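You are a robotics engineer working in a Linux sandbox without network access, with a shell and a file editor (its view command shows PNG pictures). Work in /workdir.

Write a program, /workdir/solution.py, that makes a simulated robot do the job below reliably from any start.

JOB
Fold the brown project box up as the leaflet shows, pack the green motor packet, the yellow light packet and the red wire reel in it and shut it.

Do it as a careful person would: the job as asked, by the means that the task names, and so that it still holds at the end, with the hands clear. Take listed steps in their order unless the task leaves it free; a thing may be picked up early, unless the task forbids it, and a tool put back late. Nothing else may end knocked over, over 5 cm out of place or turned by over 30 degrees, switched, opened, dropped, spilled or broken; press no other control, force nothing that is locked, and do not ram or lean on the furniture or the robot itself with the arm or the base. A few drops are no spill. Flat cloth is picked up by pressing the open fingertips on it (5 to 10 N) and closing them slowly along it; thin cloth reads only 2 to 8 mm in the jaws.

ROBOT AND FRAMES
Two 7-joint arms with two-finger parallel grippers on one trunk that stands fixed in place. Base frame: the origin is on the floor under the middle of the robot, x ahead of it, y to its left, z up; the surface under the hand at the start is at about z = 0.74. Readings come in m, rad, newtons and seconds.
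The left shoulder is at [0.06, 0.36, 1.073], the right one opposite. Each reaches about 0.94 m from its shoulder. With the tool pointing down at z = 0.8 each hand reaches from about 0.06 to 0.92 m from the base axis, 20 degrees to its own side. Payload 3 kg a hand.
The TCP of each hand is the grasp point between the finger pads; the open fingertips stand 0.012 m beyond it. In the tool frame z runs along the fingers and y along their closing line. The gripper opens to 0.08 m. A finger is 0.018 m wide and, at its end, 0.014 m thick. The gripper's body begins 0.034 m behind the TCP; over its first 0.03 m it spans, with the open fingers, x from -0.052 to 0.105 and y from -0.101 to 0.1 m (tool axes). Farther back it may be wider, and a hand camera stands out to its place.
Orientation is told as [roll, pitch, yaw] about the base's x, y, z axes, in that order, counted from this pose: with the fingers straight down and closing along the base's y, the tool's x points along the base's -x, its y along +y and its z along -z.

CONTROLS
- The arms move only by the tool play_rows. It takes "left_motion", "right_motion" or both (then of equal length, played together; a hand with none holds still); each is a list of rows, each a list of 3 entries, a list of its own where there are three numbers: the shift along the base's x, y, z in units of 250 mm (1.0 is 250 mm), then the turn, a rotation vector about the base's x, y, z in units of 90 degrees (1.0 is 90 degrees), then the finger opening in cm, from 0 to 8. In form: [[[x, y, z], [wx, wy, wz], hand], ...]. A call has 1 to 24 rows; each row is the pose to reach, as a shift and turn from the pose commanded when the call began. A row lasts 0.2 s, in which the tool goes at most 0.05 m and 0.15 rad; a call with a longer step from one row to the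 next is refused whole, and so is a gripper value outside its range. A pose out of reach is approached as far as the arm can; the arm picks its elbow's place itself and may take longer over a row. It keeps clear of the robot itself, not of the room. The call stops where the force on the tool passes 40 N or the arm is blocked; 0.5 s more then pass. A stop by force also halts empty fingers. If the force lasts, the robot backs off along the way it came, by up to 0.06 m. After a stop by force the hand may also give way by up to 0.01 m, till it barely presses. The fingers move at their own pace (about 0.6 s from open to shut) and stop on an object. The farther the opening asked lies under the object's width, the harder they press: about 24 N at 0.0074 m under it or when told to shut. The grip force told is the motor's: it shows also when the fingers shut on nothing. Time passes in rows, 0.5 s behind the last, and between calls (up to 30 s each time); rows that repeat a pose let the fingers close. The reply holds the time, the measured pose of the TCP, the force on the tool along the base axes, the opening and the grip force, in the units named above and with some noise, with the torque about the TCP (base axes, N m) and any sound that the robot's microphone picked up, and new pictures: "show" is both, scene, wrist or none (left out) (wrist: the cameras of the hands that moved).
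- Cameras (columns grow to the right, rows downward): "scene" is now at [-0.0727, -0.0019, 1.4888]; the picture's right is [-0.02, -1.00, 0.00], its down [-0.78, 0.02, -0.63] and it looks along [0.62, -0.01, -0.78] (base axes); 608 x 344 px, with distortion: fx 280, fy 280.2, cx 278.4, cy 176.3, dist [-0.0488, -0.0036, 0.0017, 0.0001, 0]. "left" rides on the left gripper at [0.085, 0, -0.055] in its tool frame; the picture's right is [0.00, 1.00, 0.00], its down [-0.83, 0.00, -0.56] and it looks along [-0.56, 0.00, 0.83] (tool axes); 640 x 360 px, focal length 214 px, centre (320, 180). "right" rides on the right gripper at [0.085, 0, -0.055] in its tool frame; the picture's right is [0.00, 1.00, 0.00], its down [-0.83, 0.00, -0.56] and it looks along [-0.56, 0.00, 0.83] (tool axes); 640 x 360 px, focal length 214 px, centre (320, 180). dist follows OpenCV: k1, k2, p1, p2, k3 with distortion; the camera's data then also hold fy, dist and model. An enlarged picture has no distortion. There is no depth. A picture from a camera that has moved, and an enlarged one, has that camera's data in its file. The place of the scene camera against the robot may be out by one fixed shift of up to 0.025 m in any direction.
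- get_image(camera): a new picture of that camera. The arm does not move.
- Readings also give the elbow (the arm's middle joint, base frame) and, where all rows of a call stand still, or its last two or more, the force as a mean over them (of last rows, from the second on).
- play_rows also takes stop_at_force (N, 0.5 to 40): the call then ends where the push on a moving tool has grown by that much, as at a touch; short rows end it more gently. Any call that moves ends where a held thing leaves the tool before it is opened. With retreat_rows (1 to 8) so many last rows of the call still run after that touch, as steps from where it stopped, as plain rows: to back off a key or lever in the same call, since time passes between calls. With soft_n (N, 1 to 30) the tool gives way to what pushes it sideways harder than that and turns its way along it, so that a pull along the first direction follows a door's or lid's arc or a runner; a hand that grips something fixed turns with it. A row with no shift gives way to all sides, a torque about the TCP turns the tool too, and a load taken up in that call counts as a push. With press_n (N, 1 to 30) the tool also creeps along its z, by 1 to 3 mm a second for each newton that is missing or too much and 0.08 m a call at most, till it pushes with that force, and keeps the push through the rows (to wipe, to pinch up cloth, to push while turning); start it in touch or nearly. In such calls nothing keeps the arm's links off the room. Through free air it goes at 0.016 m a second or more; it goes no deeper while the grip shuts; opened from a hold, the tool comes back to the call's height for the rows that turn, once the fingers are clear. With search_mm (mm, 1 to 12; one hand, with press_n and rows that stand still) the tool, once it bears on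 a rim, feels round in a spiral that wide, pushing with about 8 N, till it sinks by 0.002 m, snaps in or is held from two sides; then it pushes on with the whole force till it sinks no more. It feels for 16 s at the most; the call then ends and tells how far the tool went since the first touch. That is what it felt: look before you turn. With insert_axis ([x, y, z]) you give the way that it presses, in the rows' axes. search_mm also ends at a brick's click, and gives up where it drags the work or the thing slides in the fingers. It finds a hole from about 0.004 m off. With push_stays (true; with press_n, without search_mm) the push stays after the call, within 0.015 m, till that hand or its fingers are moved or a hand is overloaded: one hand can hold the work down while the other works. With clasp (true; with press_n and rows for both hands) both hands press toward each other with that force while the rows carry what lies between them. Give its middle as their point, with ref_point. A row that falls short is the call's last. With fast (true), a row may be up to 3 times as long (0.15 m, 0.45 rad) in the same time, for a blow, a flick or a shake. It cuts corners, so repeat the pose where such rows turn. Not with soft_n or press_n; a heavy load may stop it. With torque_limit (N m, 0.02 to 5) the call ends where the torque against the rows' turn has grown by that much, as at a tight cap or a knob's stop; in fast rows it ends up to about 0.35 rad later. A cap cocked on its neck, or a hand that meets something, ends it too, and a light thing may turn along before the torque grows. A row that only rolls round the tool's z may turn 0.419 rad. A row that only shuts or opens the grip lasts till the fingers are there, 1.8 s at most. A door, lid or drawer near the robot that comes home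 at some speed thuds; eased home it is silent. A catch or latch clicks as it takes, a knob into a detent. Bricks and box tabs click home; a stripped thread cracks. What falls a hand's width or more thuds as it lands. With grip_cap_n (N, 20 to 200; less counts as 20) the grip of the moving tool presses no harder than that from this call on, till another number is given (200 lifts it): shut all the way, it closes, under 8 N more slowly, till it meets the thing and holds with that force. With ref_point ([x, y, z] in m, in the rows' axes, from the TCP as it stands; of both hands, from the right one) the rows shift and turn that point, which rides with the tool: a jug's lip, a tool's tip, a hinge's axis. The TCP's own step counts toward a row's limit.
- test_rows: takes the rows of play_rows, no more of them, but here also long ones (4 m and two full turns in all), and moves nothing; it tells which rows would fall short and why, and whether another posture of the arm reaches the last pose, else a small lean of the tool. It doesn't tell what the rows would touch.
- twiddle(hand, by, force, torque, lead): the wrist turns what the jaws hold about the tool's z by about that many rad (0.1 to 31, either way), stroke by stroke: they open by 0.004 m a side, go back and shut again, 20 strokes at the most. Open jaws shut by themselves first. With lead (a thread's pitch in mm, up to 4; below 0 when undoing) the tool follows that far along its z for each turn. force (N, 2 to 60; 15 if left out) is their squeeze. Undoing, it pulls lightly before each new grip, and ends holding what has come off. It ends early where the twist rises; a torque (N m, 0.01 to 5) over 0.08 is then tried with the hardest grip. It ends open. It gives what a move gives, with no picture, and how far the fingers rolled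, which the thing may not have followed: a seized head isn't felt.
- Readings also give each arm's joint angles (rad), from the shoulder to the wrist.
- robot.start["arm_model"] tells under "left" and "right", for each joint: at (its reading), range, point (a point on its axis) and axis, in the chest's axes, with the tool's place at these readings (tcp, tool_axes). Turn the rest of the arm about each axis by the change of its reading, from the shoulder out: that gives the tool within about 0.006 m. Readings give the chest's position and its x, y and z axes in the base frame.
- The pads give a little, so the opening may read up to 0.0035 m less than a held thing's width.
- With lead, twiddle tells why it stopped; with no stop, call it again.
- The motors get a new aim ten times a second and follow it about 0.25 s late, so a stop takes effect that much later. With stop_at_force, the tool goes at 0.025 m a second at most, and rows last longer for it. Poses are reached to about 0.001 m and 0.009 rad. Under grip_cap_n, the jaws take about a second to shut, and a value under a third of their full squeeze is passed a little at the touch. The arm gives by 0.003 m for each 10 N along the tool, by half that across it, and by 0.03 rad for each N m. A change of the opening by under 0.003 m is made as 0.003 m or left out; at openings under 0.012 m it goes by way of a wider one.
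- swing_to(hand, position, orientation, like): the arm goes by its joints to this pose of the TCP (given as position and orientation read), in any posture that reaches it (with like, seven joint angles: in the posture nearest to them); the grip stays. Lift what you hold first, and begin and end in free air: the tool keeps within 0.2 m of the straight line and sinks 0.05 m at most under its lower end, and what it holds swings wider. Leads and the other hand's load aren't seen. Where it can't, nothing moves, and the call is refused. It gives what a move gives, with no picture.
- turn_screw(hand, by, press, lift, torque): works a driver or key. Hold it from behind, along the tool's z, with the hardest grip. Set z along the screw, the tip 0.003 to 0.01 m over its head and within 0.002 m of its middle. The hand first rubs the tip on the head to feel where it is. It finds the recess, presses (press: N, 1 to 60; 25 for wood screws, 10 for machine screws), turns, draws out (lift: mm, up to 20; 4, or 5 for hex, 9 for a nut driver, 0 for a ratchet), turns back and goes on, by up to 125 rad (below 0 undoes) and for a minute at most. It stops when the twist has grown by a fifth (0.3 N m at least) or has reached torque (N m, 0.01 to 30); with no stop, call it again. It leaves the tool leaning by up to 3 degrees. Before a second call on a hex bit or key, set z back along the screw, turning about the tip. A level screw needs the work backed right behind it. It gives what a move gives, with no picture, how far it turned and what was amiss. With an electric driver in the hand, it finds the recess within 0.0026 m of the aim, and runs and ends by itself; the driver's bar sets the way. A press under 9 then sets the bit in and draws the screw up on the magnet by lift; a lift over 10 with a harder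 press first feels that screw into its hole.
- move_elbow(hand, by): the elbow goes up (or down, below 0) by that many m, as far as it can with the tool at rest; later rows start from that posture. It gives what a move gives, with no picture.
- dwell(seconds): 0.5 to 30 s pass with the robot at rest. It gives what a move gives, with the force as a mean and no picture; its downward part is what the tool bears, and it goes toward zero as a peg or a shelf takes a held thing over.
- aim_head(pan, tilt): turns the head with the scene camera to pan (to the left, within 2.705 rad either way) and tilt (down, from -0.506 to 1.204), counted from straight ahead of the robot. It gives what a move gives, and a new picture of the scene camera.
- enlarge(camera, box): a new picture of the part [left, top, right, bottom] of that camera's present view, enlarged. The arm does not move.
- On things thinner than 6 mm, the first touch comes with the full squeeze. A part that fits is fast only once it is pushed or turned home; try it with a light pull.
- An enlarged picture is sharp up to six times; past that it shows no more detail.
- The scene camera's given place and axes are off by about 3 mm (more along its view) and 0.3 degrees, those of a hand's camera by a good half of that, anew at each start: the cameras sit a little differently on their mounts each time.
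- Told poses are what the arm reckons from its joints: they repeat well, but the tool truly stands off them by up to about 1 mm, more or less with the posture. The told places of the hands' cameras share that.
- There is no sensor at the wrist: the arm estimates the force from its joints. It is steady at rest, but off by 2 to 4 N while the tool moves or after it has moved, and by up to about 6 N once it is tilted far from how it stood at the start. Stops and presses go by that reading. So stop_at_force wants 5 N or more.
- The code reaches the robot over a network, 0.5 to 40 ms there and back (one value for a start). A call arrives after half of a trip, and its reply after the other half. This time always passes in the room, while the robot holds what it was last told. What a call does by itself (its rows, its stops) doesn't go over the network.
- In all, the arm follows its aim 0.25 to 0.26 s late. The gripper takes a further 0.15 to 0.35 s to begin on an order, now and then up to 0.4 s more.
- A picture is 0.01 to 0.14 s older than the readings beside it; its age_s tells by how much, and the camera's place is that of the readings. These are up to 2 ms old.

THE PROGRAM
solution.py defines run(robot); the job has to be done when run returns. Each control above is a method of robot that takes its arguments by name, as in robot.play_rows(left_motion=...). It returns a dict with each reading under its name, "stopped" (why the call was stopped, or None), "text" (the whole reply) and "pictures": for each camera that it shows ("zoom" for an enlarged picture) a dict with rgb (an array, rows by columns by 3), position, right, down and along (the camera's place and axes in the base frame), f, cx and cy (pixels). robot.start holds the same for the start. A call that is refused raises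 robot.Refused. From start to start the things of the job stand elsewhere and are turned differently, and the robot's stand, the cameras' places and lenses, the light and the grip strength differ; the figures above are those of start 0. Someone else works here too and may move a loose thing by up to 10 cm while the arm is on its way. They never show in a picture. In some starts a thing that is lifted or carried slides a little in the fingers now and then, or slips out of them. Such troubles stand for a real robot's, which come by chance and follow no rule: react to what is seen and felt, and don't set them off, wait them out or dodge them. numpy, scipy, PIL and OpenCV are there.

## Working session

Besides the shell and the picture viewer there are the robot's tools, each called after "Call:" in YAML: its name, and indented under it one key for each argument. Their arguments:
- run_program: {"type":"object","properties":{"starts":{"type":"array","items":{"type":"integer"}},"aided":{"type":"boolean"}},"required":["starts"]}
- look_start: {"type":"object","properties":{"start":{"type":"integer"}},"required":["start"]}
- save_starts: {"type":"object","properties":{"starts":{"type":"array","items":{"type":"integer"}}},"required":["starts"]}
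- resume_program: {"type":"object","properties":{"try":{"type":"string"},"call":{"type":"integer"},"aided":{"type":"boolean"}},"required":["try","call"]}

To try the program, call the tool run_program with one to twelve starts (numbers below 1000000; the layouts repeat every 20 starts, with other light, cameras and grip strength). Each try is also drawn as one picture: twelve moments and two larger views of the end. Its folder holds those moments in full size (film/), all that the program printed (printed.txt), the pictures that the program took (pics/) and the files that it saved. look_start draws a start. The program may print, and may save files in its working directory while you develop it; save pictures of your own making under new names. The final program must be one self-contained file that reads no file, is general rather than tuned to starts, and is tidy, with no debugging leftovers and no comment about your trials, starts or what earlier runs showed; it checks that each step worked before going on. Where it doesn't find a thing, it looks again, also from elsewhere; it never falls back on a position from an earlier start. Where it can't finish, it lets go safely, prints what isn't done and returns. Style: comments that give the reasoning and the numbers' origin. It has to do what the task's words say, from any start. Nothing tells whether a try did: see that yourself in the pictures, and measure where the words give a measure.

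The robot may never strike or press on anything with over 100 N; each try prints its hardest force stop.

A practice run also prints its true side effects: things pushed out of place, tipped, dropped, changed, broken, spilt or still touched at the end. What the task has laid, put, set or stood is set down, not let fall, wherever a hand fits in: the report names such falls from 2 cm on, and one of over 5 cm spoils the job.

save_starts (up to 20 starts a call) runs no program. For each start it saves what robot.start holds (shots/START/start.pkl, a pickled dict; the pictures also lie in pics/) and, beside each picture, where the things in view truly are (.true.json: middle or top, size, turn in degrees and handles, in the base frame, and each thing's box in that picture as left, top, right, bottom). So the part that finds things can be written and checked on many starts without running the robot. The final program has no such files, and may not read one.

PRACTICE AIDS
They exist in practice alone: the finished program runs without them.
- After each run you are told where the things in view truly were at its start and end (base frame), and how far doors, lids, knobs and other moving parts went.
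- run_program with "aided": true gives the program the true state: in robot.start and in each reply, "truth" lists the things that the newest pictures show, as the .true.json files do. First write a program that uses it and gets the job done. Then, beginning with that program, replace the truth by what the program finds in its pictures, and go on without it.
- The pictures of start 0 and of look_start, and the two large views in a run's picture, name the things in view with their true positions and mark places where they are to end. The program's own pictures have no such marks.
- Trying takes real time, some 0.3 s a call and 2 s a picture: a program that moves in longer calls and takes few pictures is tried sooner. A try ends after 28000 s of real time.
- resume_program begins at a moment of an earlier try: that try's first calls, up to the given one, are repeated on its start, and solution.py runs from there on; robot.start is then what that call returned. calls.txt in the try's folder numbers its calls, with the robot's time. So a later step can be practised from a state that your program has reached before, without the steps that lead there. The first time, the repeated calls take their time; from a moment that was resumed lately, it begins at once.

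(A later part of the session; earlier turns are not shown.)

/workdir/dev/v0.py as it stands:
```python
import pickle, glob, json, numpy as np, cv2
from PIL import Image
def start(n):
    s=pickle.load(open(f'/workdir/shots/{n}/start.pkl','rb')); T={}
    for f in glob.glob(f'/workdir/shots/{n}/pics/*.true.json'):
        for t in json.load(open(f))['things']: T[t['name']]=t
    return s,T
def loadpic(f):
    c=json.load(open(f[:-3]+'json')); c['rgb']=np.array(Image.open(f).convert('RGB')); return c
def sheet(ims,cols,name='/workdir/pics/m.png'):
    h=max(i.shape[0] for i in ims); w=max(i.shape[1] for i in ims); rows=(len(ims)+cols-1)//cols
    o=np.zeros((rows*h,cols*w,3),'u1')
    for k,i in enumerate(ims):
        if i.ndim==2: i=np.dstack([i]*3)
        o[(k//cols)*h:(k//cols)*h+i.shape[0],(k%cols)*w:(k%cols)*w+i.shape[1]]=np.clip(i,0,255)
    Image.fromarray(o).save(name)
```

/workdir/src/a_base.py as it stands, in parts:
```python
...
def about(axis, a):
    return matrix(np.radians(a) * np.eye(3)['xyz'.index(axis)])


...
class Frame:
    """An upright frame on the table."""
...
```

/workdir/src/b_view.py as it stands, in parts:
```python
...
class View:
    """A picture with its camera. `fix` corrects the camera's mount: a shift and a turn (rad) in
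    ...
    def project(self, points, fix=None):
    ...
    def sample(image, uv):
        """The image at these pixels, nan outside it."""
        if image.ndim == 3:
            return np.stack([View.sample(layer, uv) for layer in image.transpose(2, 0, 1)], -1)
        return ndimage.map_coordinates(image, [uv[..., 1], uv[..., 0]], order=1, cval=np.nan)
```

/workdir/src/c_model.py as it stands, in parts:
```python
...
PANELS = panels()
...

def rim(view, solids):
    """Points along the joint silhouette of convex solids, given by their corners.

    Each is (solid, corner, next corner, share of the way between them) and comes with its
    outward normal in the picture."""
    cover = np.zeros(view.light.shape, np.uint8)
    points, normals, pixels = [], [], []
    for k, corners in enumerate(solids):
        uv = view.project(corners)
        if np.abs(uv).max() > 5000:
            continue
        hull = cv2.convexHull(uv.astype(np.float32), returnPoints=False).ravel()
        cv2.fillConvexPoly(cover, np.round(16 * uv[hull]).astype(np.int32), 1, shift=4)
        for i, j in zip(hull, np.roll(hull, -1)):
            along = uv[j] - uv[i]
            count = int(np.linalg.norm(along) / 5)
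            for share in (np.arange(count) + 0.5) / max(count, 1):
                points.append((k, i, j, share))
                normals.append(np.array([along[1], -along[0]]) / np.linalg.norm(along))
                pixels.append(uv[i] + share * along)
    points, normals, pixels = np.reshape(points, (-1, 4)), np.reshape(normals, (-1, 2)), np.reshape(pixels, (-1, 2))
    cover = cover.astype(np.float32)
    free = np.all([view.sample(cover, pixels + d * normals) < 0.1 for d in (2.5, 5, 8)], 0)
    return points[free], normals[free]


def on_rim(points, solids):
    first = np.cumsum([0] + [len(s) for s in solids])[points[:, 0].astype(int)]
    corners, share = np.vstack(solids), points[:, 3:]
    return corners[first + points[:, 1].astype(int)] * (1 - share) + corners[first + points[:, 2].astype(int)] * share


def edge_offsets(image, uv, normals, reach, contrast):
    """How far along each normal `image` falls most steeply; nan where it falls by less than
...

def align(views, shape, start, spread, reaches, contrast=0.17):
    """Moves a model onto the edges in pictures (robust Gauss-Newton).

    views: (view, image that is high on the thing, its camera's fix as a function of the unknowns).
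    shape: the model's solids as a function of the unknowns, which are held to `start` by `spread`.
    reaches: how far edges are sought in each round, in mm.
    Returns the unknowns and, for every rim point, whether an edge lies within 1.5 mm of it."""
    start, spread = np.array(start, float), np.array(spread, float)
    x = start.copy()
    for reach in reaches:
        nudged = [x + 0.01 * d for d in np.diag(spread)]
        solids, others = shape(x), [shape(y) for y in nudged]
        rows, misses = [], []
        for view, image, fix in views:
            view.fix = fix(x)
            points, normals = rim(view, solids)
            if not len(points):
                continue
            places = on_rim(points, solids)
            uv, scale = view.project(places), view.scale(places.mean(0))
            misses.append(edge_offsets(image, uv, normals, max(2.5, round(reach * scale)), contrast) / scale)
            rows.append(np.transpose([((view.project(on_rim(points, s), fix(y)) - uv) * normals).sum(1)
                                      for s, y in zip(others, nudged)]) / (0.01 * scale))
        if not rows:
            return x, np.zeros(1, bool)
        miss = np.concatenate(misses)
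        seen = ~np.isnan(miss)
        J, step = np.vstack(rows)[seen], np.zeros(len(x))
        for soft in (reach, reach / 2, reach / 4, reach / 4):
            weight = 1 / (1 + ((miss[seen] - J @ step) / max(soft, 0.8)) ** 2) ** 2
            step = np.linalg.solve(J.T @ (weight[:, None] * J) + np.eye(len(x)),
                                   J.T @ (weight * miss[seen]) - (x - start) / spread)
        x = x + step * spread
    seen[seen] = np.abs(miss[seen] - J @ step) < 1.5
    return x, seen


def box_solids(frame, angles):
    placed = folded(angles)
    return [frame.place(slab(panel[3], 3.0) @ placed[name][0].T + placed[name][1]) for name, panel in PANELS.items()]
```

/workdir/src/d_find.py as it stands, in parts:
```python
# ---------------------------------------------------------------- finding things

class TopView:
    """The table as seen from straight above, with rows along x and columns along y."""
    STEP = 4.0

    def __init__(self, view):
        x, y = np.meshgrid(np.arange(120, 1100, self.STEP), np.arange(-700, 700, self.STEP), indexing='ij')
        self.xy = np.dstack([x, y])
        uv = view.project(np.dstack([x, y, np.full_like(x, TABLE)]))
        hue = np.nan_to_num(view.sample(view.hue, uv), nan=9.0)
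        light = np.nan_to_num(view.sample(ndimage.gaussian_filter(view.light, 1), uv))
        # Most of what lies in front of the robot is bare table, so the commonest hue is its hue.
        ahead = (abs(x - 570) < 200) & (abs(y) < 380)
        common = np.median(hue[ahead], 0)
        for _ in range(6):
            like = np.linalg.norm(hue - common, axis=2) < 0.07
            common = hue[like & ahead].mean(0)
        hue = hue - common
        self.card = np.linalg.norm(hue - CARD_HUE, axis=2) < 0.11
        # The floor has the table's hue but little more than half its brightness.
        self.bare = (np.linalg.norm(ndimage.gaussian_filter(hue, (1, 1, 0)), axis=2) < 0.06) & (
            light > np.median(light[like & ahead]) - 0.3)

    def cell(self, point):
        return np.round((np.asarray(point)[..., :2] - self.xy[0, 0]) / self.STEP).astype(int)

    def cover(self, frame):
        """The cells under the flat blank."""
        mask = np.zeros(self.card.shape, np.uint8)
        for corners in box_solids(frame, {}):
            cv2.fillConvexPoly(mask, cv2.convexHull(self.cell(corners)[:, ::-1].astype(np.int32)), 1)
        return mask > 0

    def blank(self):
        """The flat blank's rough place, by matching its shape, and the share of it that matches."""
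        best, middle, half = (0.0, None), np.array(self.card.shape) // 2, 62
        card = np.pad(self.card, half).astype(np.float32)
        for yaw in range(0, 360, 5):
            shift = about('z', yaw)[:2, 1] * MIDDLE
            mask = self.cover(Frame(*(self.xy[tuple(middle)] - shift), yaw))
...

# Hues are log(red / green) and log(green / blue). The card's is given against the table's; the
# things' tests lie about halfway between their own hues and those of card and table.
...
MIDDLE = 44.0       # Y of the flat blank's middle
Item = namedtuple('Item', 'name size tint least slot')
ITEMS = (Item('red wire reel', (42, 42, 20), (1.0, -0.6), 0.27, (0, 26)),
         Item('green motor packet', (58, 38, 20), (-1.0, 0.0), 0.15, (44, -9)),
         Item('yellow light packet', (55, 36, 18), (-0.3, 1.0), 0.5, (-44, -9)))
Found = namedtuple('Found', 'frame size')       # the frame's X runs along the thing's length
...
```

View /workdir/pics/m.png

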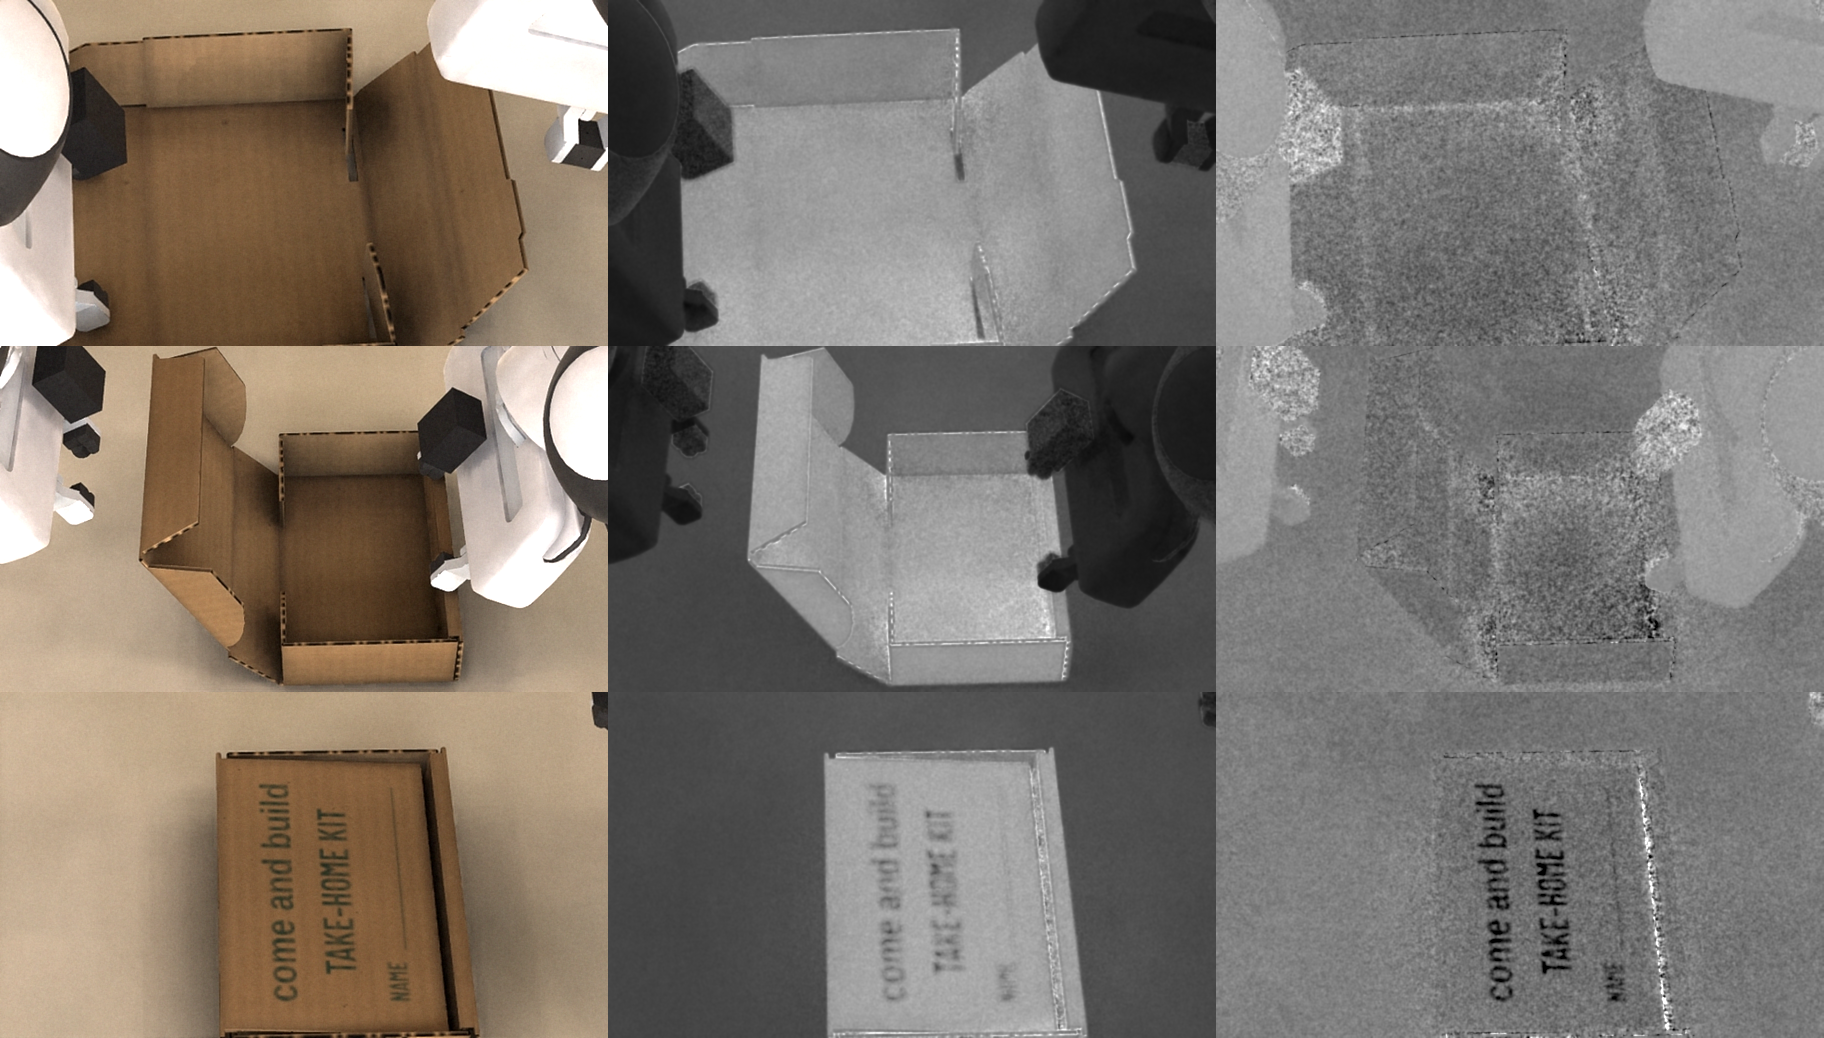

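```bash
cd /workdir; python3 - <<'E'
p='/workdir/src/c_model.py'; s=open(p).read()
a=s.index("def rim(view, solids):"); b=s.index("def on_rim(")
s=s[:a]+'''def silhouette(view, solids):
    cover = np.zeros(view.light.shape, np.uint8)
    for corners in solids:
        uv = np.clip(view.project(corners), -5000, 5000)
        cv2.fillConvexPoly(cover, cv2.convexHull(np.round(16 * uv).astype(np.int32)), 1, shift=4)
    return cover


def rim(view, solids):
    """Points along the joint silhouette of convex solids, given by their corners.

    Each is (solid, corner, next corner, share of the way between them) and comes with its
    outward normal in the picture."""
    points, normals, pixels = [], [], []
    for k, corners in enumerate(solids):
        uv = np.clip(view.project(corners), -5000, 5000)
        hull = cv2.convexHull(uv.astype(np.float32), returnPoints=False).ravel()
        for i, j in zip(hull, np.roll(hull, -1)):
            along = uv[j] - uv[i]
            count = int(np.linalg.norm(along) / 5)
            for share in (np.arange(count) + 0.5) / max(count, 1):
                points.append((k, i, j, share))
                normals.append(np.array([along[1], -along[0]]) / np.linalg.norm(along))
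                pixels.append(uv[i] + share * along)
    points, normals, pixels = np.reshape(points, (-1, 4)), np.reshape(normals, (-1, 2)), np.reshape(pixels, (-1, 2))
    cover = silhouette(view, solids).astype(np.float32)
    free = np.all([view.sample(cover, pixels + d * normals) < 0.1 for d in (2.5, 5, 8)], 0)
    return points[free], normals[free]


'''+s[b:]
a=s.index("def align("); b=s.index("def box_solids(")
s=s[:a]+'''def align(views, shape, start, spread, reaches, contrast=0.17):
    """Moves a model onto the edges in pictures (robust Gauss-Newton).

    views: (view, image that is high on the thing, its camera's fix as a function of the unknowns).
    shape: the model's solids as a function of the unknowns, which are held to `start` by `spread`.
    reaches: how far edges are sought in each round, in mm.
    Returns the unknowns and, for each view, the share of the rim that has an edge within 1.5 mm."""
    start, spread = np.array(start, float), np.array(spread, float)
    x = start.copy()
    for reach in reaches:
        nudged = [x + 0.01 * d for d in np.diag(spread)]
        solids, others = shape(x), [shape(y) for y in nudged]
        rows, misses = [], []
        for view, image, fix in views:
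            view.fix = fix(x)
            points, normals = rim(view, solids)
            if not len(points):
                return x, np.zeros(len(views))
            places = on_rim(points, solids)
            uv, scale = view.project(places), view.scale(places.mean(0))
            misses.append(edge_offsets(image, uv, normals, max(2.5, round(reach * scale)), contrast) / scale)
            rows.append(np.transpose([((view.project(on_rim(points, s), fix(y)) - uv) * normals).sum(1)
                                      for s, y in zip(others, nudged)]) / (0.01 * scale))
        # Neighbouring points share their errors: a picture is worth some 60 measurements to 1 mm.
        worth = np.concatenate([~np.isnan(miss) * min(1, 60 / len(miss)) for miss in misses])
        J, miss, step = np.vstack(rows), np.nan_to_num(np.concatenate(misses)), np.zeros(len(x))
        for soft in (reach, reach / 2, reach / 4, reach / 4):
            weight = worth / (1 + ((miss - J @ step) / max(soft, 0.8)) ** 2) ** 2
            step = np.linalg.solve(J.T @ (weight[:, None] * J) + np.eye(len(x)),
                                   J.T @ (weight * miss) - (x - start) / spread)
        x = x + step * spread
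    return x, np.array([np.mean(abs(miss - J @ step) < 1.5) for miss, J in zip(misses, rows)])


'''+s[b:]
open(p,'w').write(s)

p='/workdir/src/d_find.py'; s=open(p).read()
a=s.index("# Hues are log(red / green)")
tail=s[s.index("Item = namedtuple"):]
head='''# ---------------------------------------------------------------- finding things

# Hues are log(red / green) and log(green / blue). The card's is given against the table's.
CARD_HUE = np.array([0.15, 0.18])
MIDDLE = 44.0       # Y of the flat blank's middle


def card_and_table(hue):
    """Where hues, counted from the table's, are those of card and of bare table. Card that lies
    in the shade of card is up to twice as brown; the robot is grey, so less brown than the table."""
    brown = hue @ CARD_HUE / (CARD_HUE @ CARD_HUE)
    off = abs(hue @ [CARD_HUE[1], -CARD_HUE[0]]) / np.linalg.norm(CARD_HUE)
    return (brown > 0.5) & (brown < 2.4) & (off < 0.1), (abs(brown) < 0.27) & (off < 0.05), brown < -0.35


class BoxView:
    """A picture of the box, to be held against the model."""

    def __init__(self, view, table_hue):
        self.view = view
        self.card, self.bare, robot = card_and_table(view.hue - table_hue)
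        self.brown = np.where(ndimage.binary_opening(robot), np.nan, view.brown)
        self.cut = self.brown - view.light / 2      # cut edges are both browner and darker than faces

    def misfit(self, frame, angles, slack=0):
        """The area (mm2) where card shows in place of table or table in place of card, leaving out
        what lies within `slack` pixels of the model's outline."""
        cover = silhouette(self.view, box_solids(frame, angles))
        kernel = np.ones((2 * slack + 1,) * 2, np.uint8)
        wrong = self.bare & (cv2.erode(cover, kernel) > 0) | self.card & (cv2.dilate(cover, kernel) == 0)
        return wrong.sum() / self.view.scale(frame.c) ** 2

    def cut_edges(self, frame, angles, names):
        """The length (mm) over which these panels' edges lie on lines that look like cut edges."""
        total, scale = 0.0, self.view.scale(frame.c)
        for name, corners in zip(PANELS, box_solids(frame, angles)):
            if name not in names:
                continue
            uv = self.view.project(corners.reshape(2, -1, 3).mean(0))
            for a, b in zip(uv, np.roll(uv, -1, 0)):
                length = np.linalg.norm(b - a)
                pieces = int(length / scale / 8)      # the flutes make a dash every 8 mm or so
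                if pieces:
                    line = np.linspace(a, b, 8 * pieces).reshape(pieces, 8, 2)
                    normal = (b - a)[::-1] * [1, -1] / length
                    left, on, right = (View.sample(self.cut, line + 3.2 * scale * d * normal).mean(1) for d in (-1, 0, 1))
                    total += 8 * np.nansum(np.clip((on - np.maximum(left, right)) / 0.2, 0, 1))
        return total

    def crease(self, frame, angles, name):
        """The angle of that crease that fits best."""
        moving = {name}
        for panel, (parent, *_) in PANELS.items():
            if parent in moving:
                moving.add(panel)

        def fit(angle):
            tried = {**angles, name: angle}
            return self.cut_edges(frame, tried, moving) - self.misfit(frame, tried) / 10
        rough = max(np.arange(-14 if 'ear' in name else 0, 126, 2.0), key=fit)
        return max(rough + np.arange(-1.5, 2, 0.5), key=fit)

    def place(self, frame, angles, loose, reaches):
        """The box's frame, with the `loose` creases left some play, and the share of its outline that fits."""
        def shape(x):
            return box_solids(Frame(*x[:3]), {**angles, **dict(zip(loose, x[3:]))})
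        x, share = align([(self.view, self.brown, lambda x: self.view.fix)], shape,
                         [*frame.c[:2], frame.yaw, *map(angles.get, loose)],
                         [reaches[0], reaches[0], reaches[0] / 2] + [3] * len(loose), reaches)
        return Frame(*x[:3]), share[0]


class TopView:
    """The table as seen from straight above, with rows along x and columns along y."""
    STEP = 4.0

    def __init__(self, view):
        x, y = np.meshgrid(np.arange(120, 1100, self.STEP), np.arange(-700, 700, self.STEP), indexing='ij')
        self.xy, self.eye = np.dstack([x, y]), view.place
        uv = view.project(np.dstack([x, y, np.full_like(x, TABLE)]))
        hue = np.nan_to_num(view.sample(view.hue, uv), nan=9.0)
        light = np.nan_to_num(view.sample(ndimage.gaussian_filter(view.light, 1), uv))
        # Most of what lies in front of the robot is bare table, so the commonest hue is its hue.
        ahead = (abs(x - 570) < 200) & (abs(y) < 380)
        self.table_hue = np.median(hue[ahead], 0)
        for _ in range(6):
            like = np.linalg.norm(hue - self.table_hue, axis=2) < 0.07
            self.table_hue = hue[like & ahead].mean(0)
        self.card = card_and_table(hue - self.table_hue)[0]
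        # The floor has the table's hue but little more than half its brightness.
        self.bare = card_and_table(ndimage.gaussian_filter(hue - self.table_hue, (1, 1, 0)))[1] & (
            light > np.median(light[like & ahead]) - 0.3)

    def cell(self, point):
        cell = np.round((np.asarray(point)[..., :2] - self.xy[0, 0]) / self.STEP).astype(int)
        return np.clip(cell, 0, np.array(self.card.shape) - 1)

    def cover(self, frame, angles):
        """The cells that the box hides from the camera."""
        mask = np.zeros(self.card.shape, np.uint8)
        for corners in box_solids(frame, angles):
            shadow = self.eye + (corners - self.eye) * (TABLE - self.eye[2]) / (corners[:, 2:] - self.eye[2])
            cv2.fillConvexPoly(mask, cv2.convexHull(self.cell(shadow)[:, ::-1].astype(np.int32)), 1)
        return mask > 0

    def box(self, angles, near):
        """The box's rough place, by matching the shape that it would show at `near`, and the share
        of that shape that matches."""
        best, half = (0.0, None), 62
        row, column = self.cell(near)
        card = np.pad(self.card, half).astype(np.float32)
        for yaw in range(0, 360, 5):
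            shift = about('z', yaw)[:2, 1] * MIDDLE
            mask = np.pad(self.cover(Frame(*(self.xy[row, column] - shift), yaw), angles), half)
            mask = mask[row:row + 2 * half + 1, column:column + 2 * half + 1]
            pattern = 2.0 * mask - ndimage.binary_dilation(mask, iterations=5)
            score = cv2.matchTemplate(card, pattern.astype(np.float32), cv2.TM_CCORR) / mask.sum()
            if score.max() > best[0]:
                best = (score.max(), Frame(*(self.xy[np.unravel_index(score.argmax(), score.shape)] - shift), yaw))
        return best[::-1]

    def room(self, frame, spots):
        """The x of the table's front edge and, for each cell, how far it is from the other edges
        and from all but the job's things."""
        ours = self.cover(frame, {})
        for spot in spots:
            ours |= np.linalg.norm(self.xy - spot[:2], axis=2) < 45
        table = ndimage.binary_opening(self.bare, iterations=2)
        # The things' shadows count as table too.
        parts, _ = ndimage.label(table | ndimage.binary_dilation(ours, iterations=4))
        free = parts == parts[tuple(self.cell(frame.c))]
        edge = ((free & table).sum(1) > 200 / self.STEP).argmax()
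        free[:edge + 4] = True
        free = ndimage.binary_closing(np.pad(free, 2, 'edge'), iterations=2)[2:-2, 2:-2]
        return self.xy[edge, 0, 0], ndimage.distance_transform_edt(free) * self.STEP


# A thing's pixels are those whose hue, weighed by `tint`, passes `least`: about halfway between its
# own and those of card and table. The slots keep 4 mm between things, fingers and walls.
'''
tail=tail.replace("'name size tint least slot'","'name size tint least hand slot'").replace("0.27, (0, 26))","0.27, 'right', (0, 32))").replace("0.15, (44, -9))","0.15, 'left', (38, -13))").replace("0.5, (-44, -9))","0.5, 'left', (-38, -13))")
open(p,'w').write(head+tail)
E
cat > dev/v4.py <<'E'
exec(open('/workdir/dev/v0.py').read())
import time
for f in('a_base','b_view','c_model','d_find'): exec(open(f'/workdir/src/{f}.py').read())
np.set_printoptions(precision=1,suppress=True,linewidth=200)
TH=np.array([.115,.153])
v=View(loadpic('/workdir/runs/025_start0/pics/025_zoom.png'),np.zeros(6))
x,ok=align([(v,v.brown,lambda x:np.r_[x[3]*v.axes[:,2],0,0,0])],lambda x:box_solids(Frame(*x[:3]),{}),[529,-45,0,0],[30,30,10,20],[25,15,8,4,3]); print(x,ok); fix=v.fix
TR={'near side':90,'far side':90,'near front ear':90,'far front ear':90,'front wall':90,'wall top':88,'inner wall':91}
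T2={**TR,'near back ear':90,'far back ear':90}
for f,A in [('036_start0/pics/081',{'near side':75,'far side':76,'near front ear':96,'far front ear':96,'front wall':47,'wall top':9,'near back ear':-10,'far back ear':-10}),('048_start0/pics/143',T2),('048_start0/pics/156',{**T2,'near wing':79}),
  ('051_start0/pics/216',{**T2,'near wing':79,'far wing':75,'back wall':46,'lid':17,'flap':96}),('053_start0/pics/189',{**T2,'near wing':93,'far wing':97}),('059_start0/pics/232',{**T2,'near wing':93,'far wing':97,'back wall':87,'lid':96,'flap':83})]:
    v=View(loadpic('runs/%s_zoom.png'%f),fix); B=BoxView(v,TH); t=time.time()
    F,sh=B.place(Frame(529,-45,0),A,[k for k in A if k not in TR or '036' in f],(25,15,8,4,3)); t1=time.time()-t
    print(f,F.c,'%.1f'%F.yaw,'share %.2f misfit %.0f %.0f t %.1f'%(sh,B.misfit(F,A),B.misfit(F,A,3),t1)); t=time.time()
    print('   ',' '.join('%s %g/%g'%(''.join(w[0] for w in k.split()),B.crease(F,A,k),A.get(k,0)) for k in PANELS if k!='floor' and 'tab' not in k),'t %.1f'%(time.time()-t))
E
python3 dev/v4.py
```

```text
[504.3 -29.5   0.1  -6.7] [0.9]
036_start0/pics/081 [547.7 -37.6 740. ] -7.4 share 0.05 misfit 6095 5326 t 0.1
    fw 43.5/47 wt 8.5/9 iw 8.5/0 bw 1/0 l 112.5/0 f -1.5/0 ns 21.5/75 nfe 15.5/96 nbe 79/-10 nw -15.5/0 fs 118/76 ffe 121.5/96 fbe 63.5/-10 fw 125.5/0 t 2.9
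048_start0/pics/143 [511.2 -31.9 740. ] 1.6 share 0.86 misfit 256 121 t 0.1
    fw 101.5/90 wt 83/88 iw 86/91 bw 0/0 l -0.5/0 f -1/0 ns 90/90 nfe 98.5/90 nbe 90.5/90 nw 5/0 fs 90.5/90 ffe 101.5/90 fbe 93.5/90 fw -0.5/0 t 3.0
048_start0/pics/156 [512.8 -32.8 740. ] 0.2 share 0.66 misfit 486 350 t 0.1
    fw 92/90 wt 83/88 iw 86/91 bw -0.5/0 l -0.5/0 f -1.5/0 ns 94/90 nfe 90/90 nbe 116/90 nw 78/79 fs 110/90 ffe 25/90 fbe 86/90 fw -1.5/0 t 2.8
051_start0/pics/216 [511.7 -34.2 740. ] 0.6 share 0.86 misfit 1109 281 t 0.1
    fw 108.5/90 wt 85/88 iw 88/91 bw 47.5/46 l 19/17 f 122/96 ns 94/90 nfe 96.5/90 nbe 85.5/90 nw 83/79 fs 90.5/90 ffe 98.5/90 fbe 87.5/90 fw 78.5/75 t 2.8
053_start0/pics/189 [510.1 -34.2 740. ] -0.5 share 0.74 misfit 402 192 t 0.1
    fw 110/90 wt 82.5/88 iw 86/91 bw 0/0 l -0.5/0 f -1.5/0 ns 90/90 nfe 76/90 nbe 90/90 nw 93/93 fs 90.5/90 ffe 102/90 fbe 88.5/90 fw 97.5/97 t 2.9
059_start0/pics/232 [509.  -53.6 740. ] 0.2 share 0.99 misfit 79 0 t 0.1
    fw 93.5/90 wt 90.5/88 iw 93.5/91 bw 91/87 l 90/96 f 72.5/83 ns 98/90 nfe 91.5/90 nbe 83.5/90 nw -15.5/93 fs 89.5/90 ffe 91/90 fbe 84.5/90 fw 42/97 t 2.7
```

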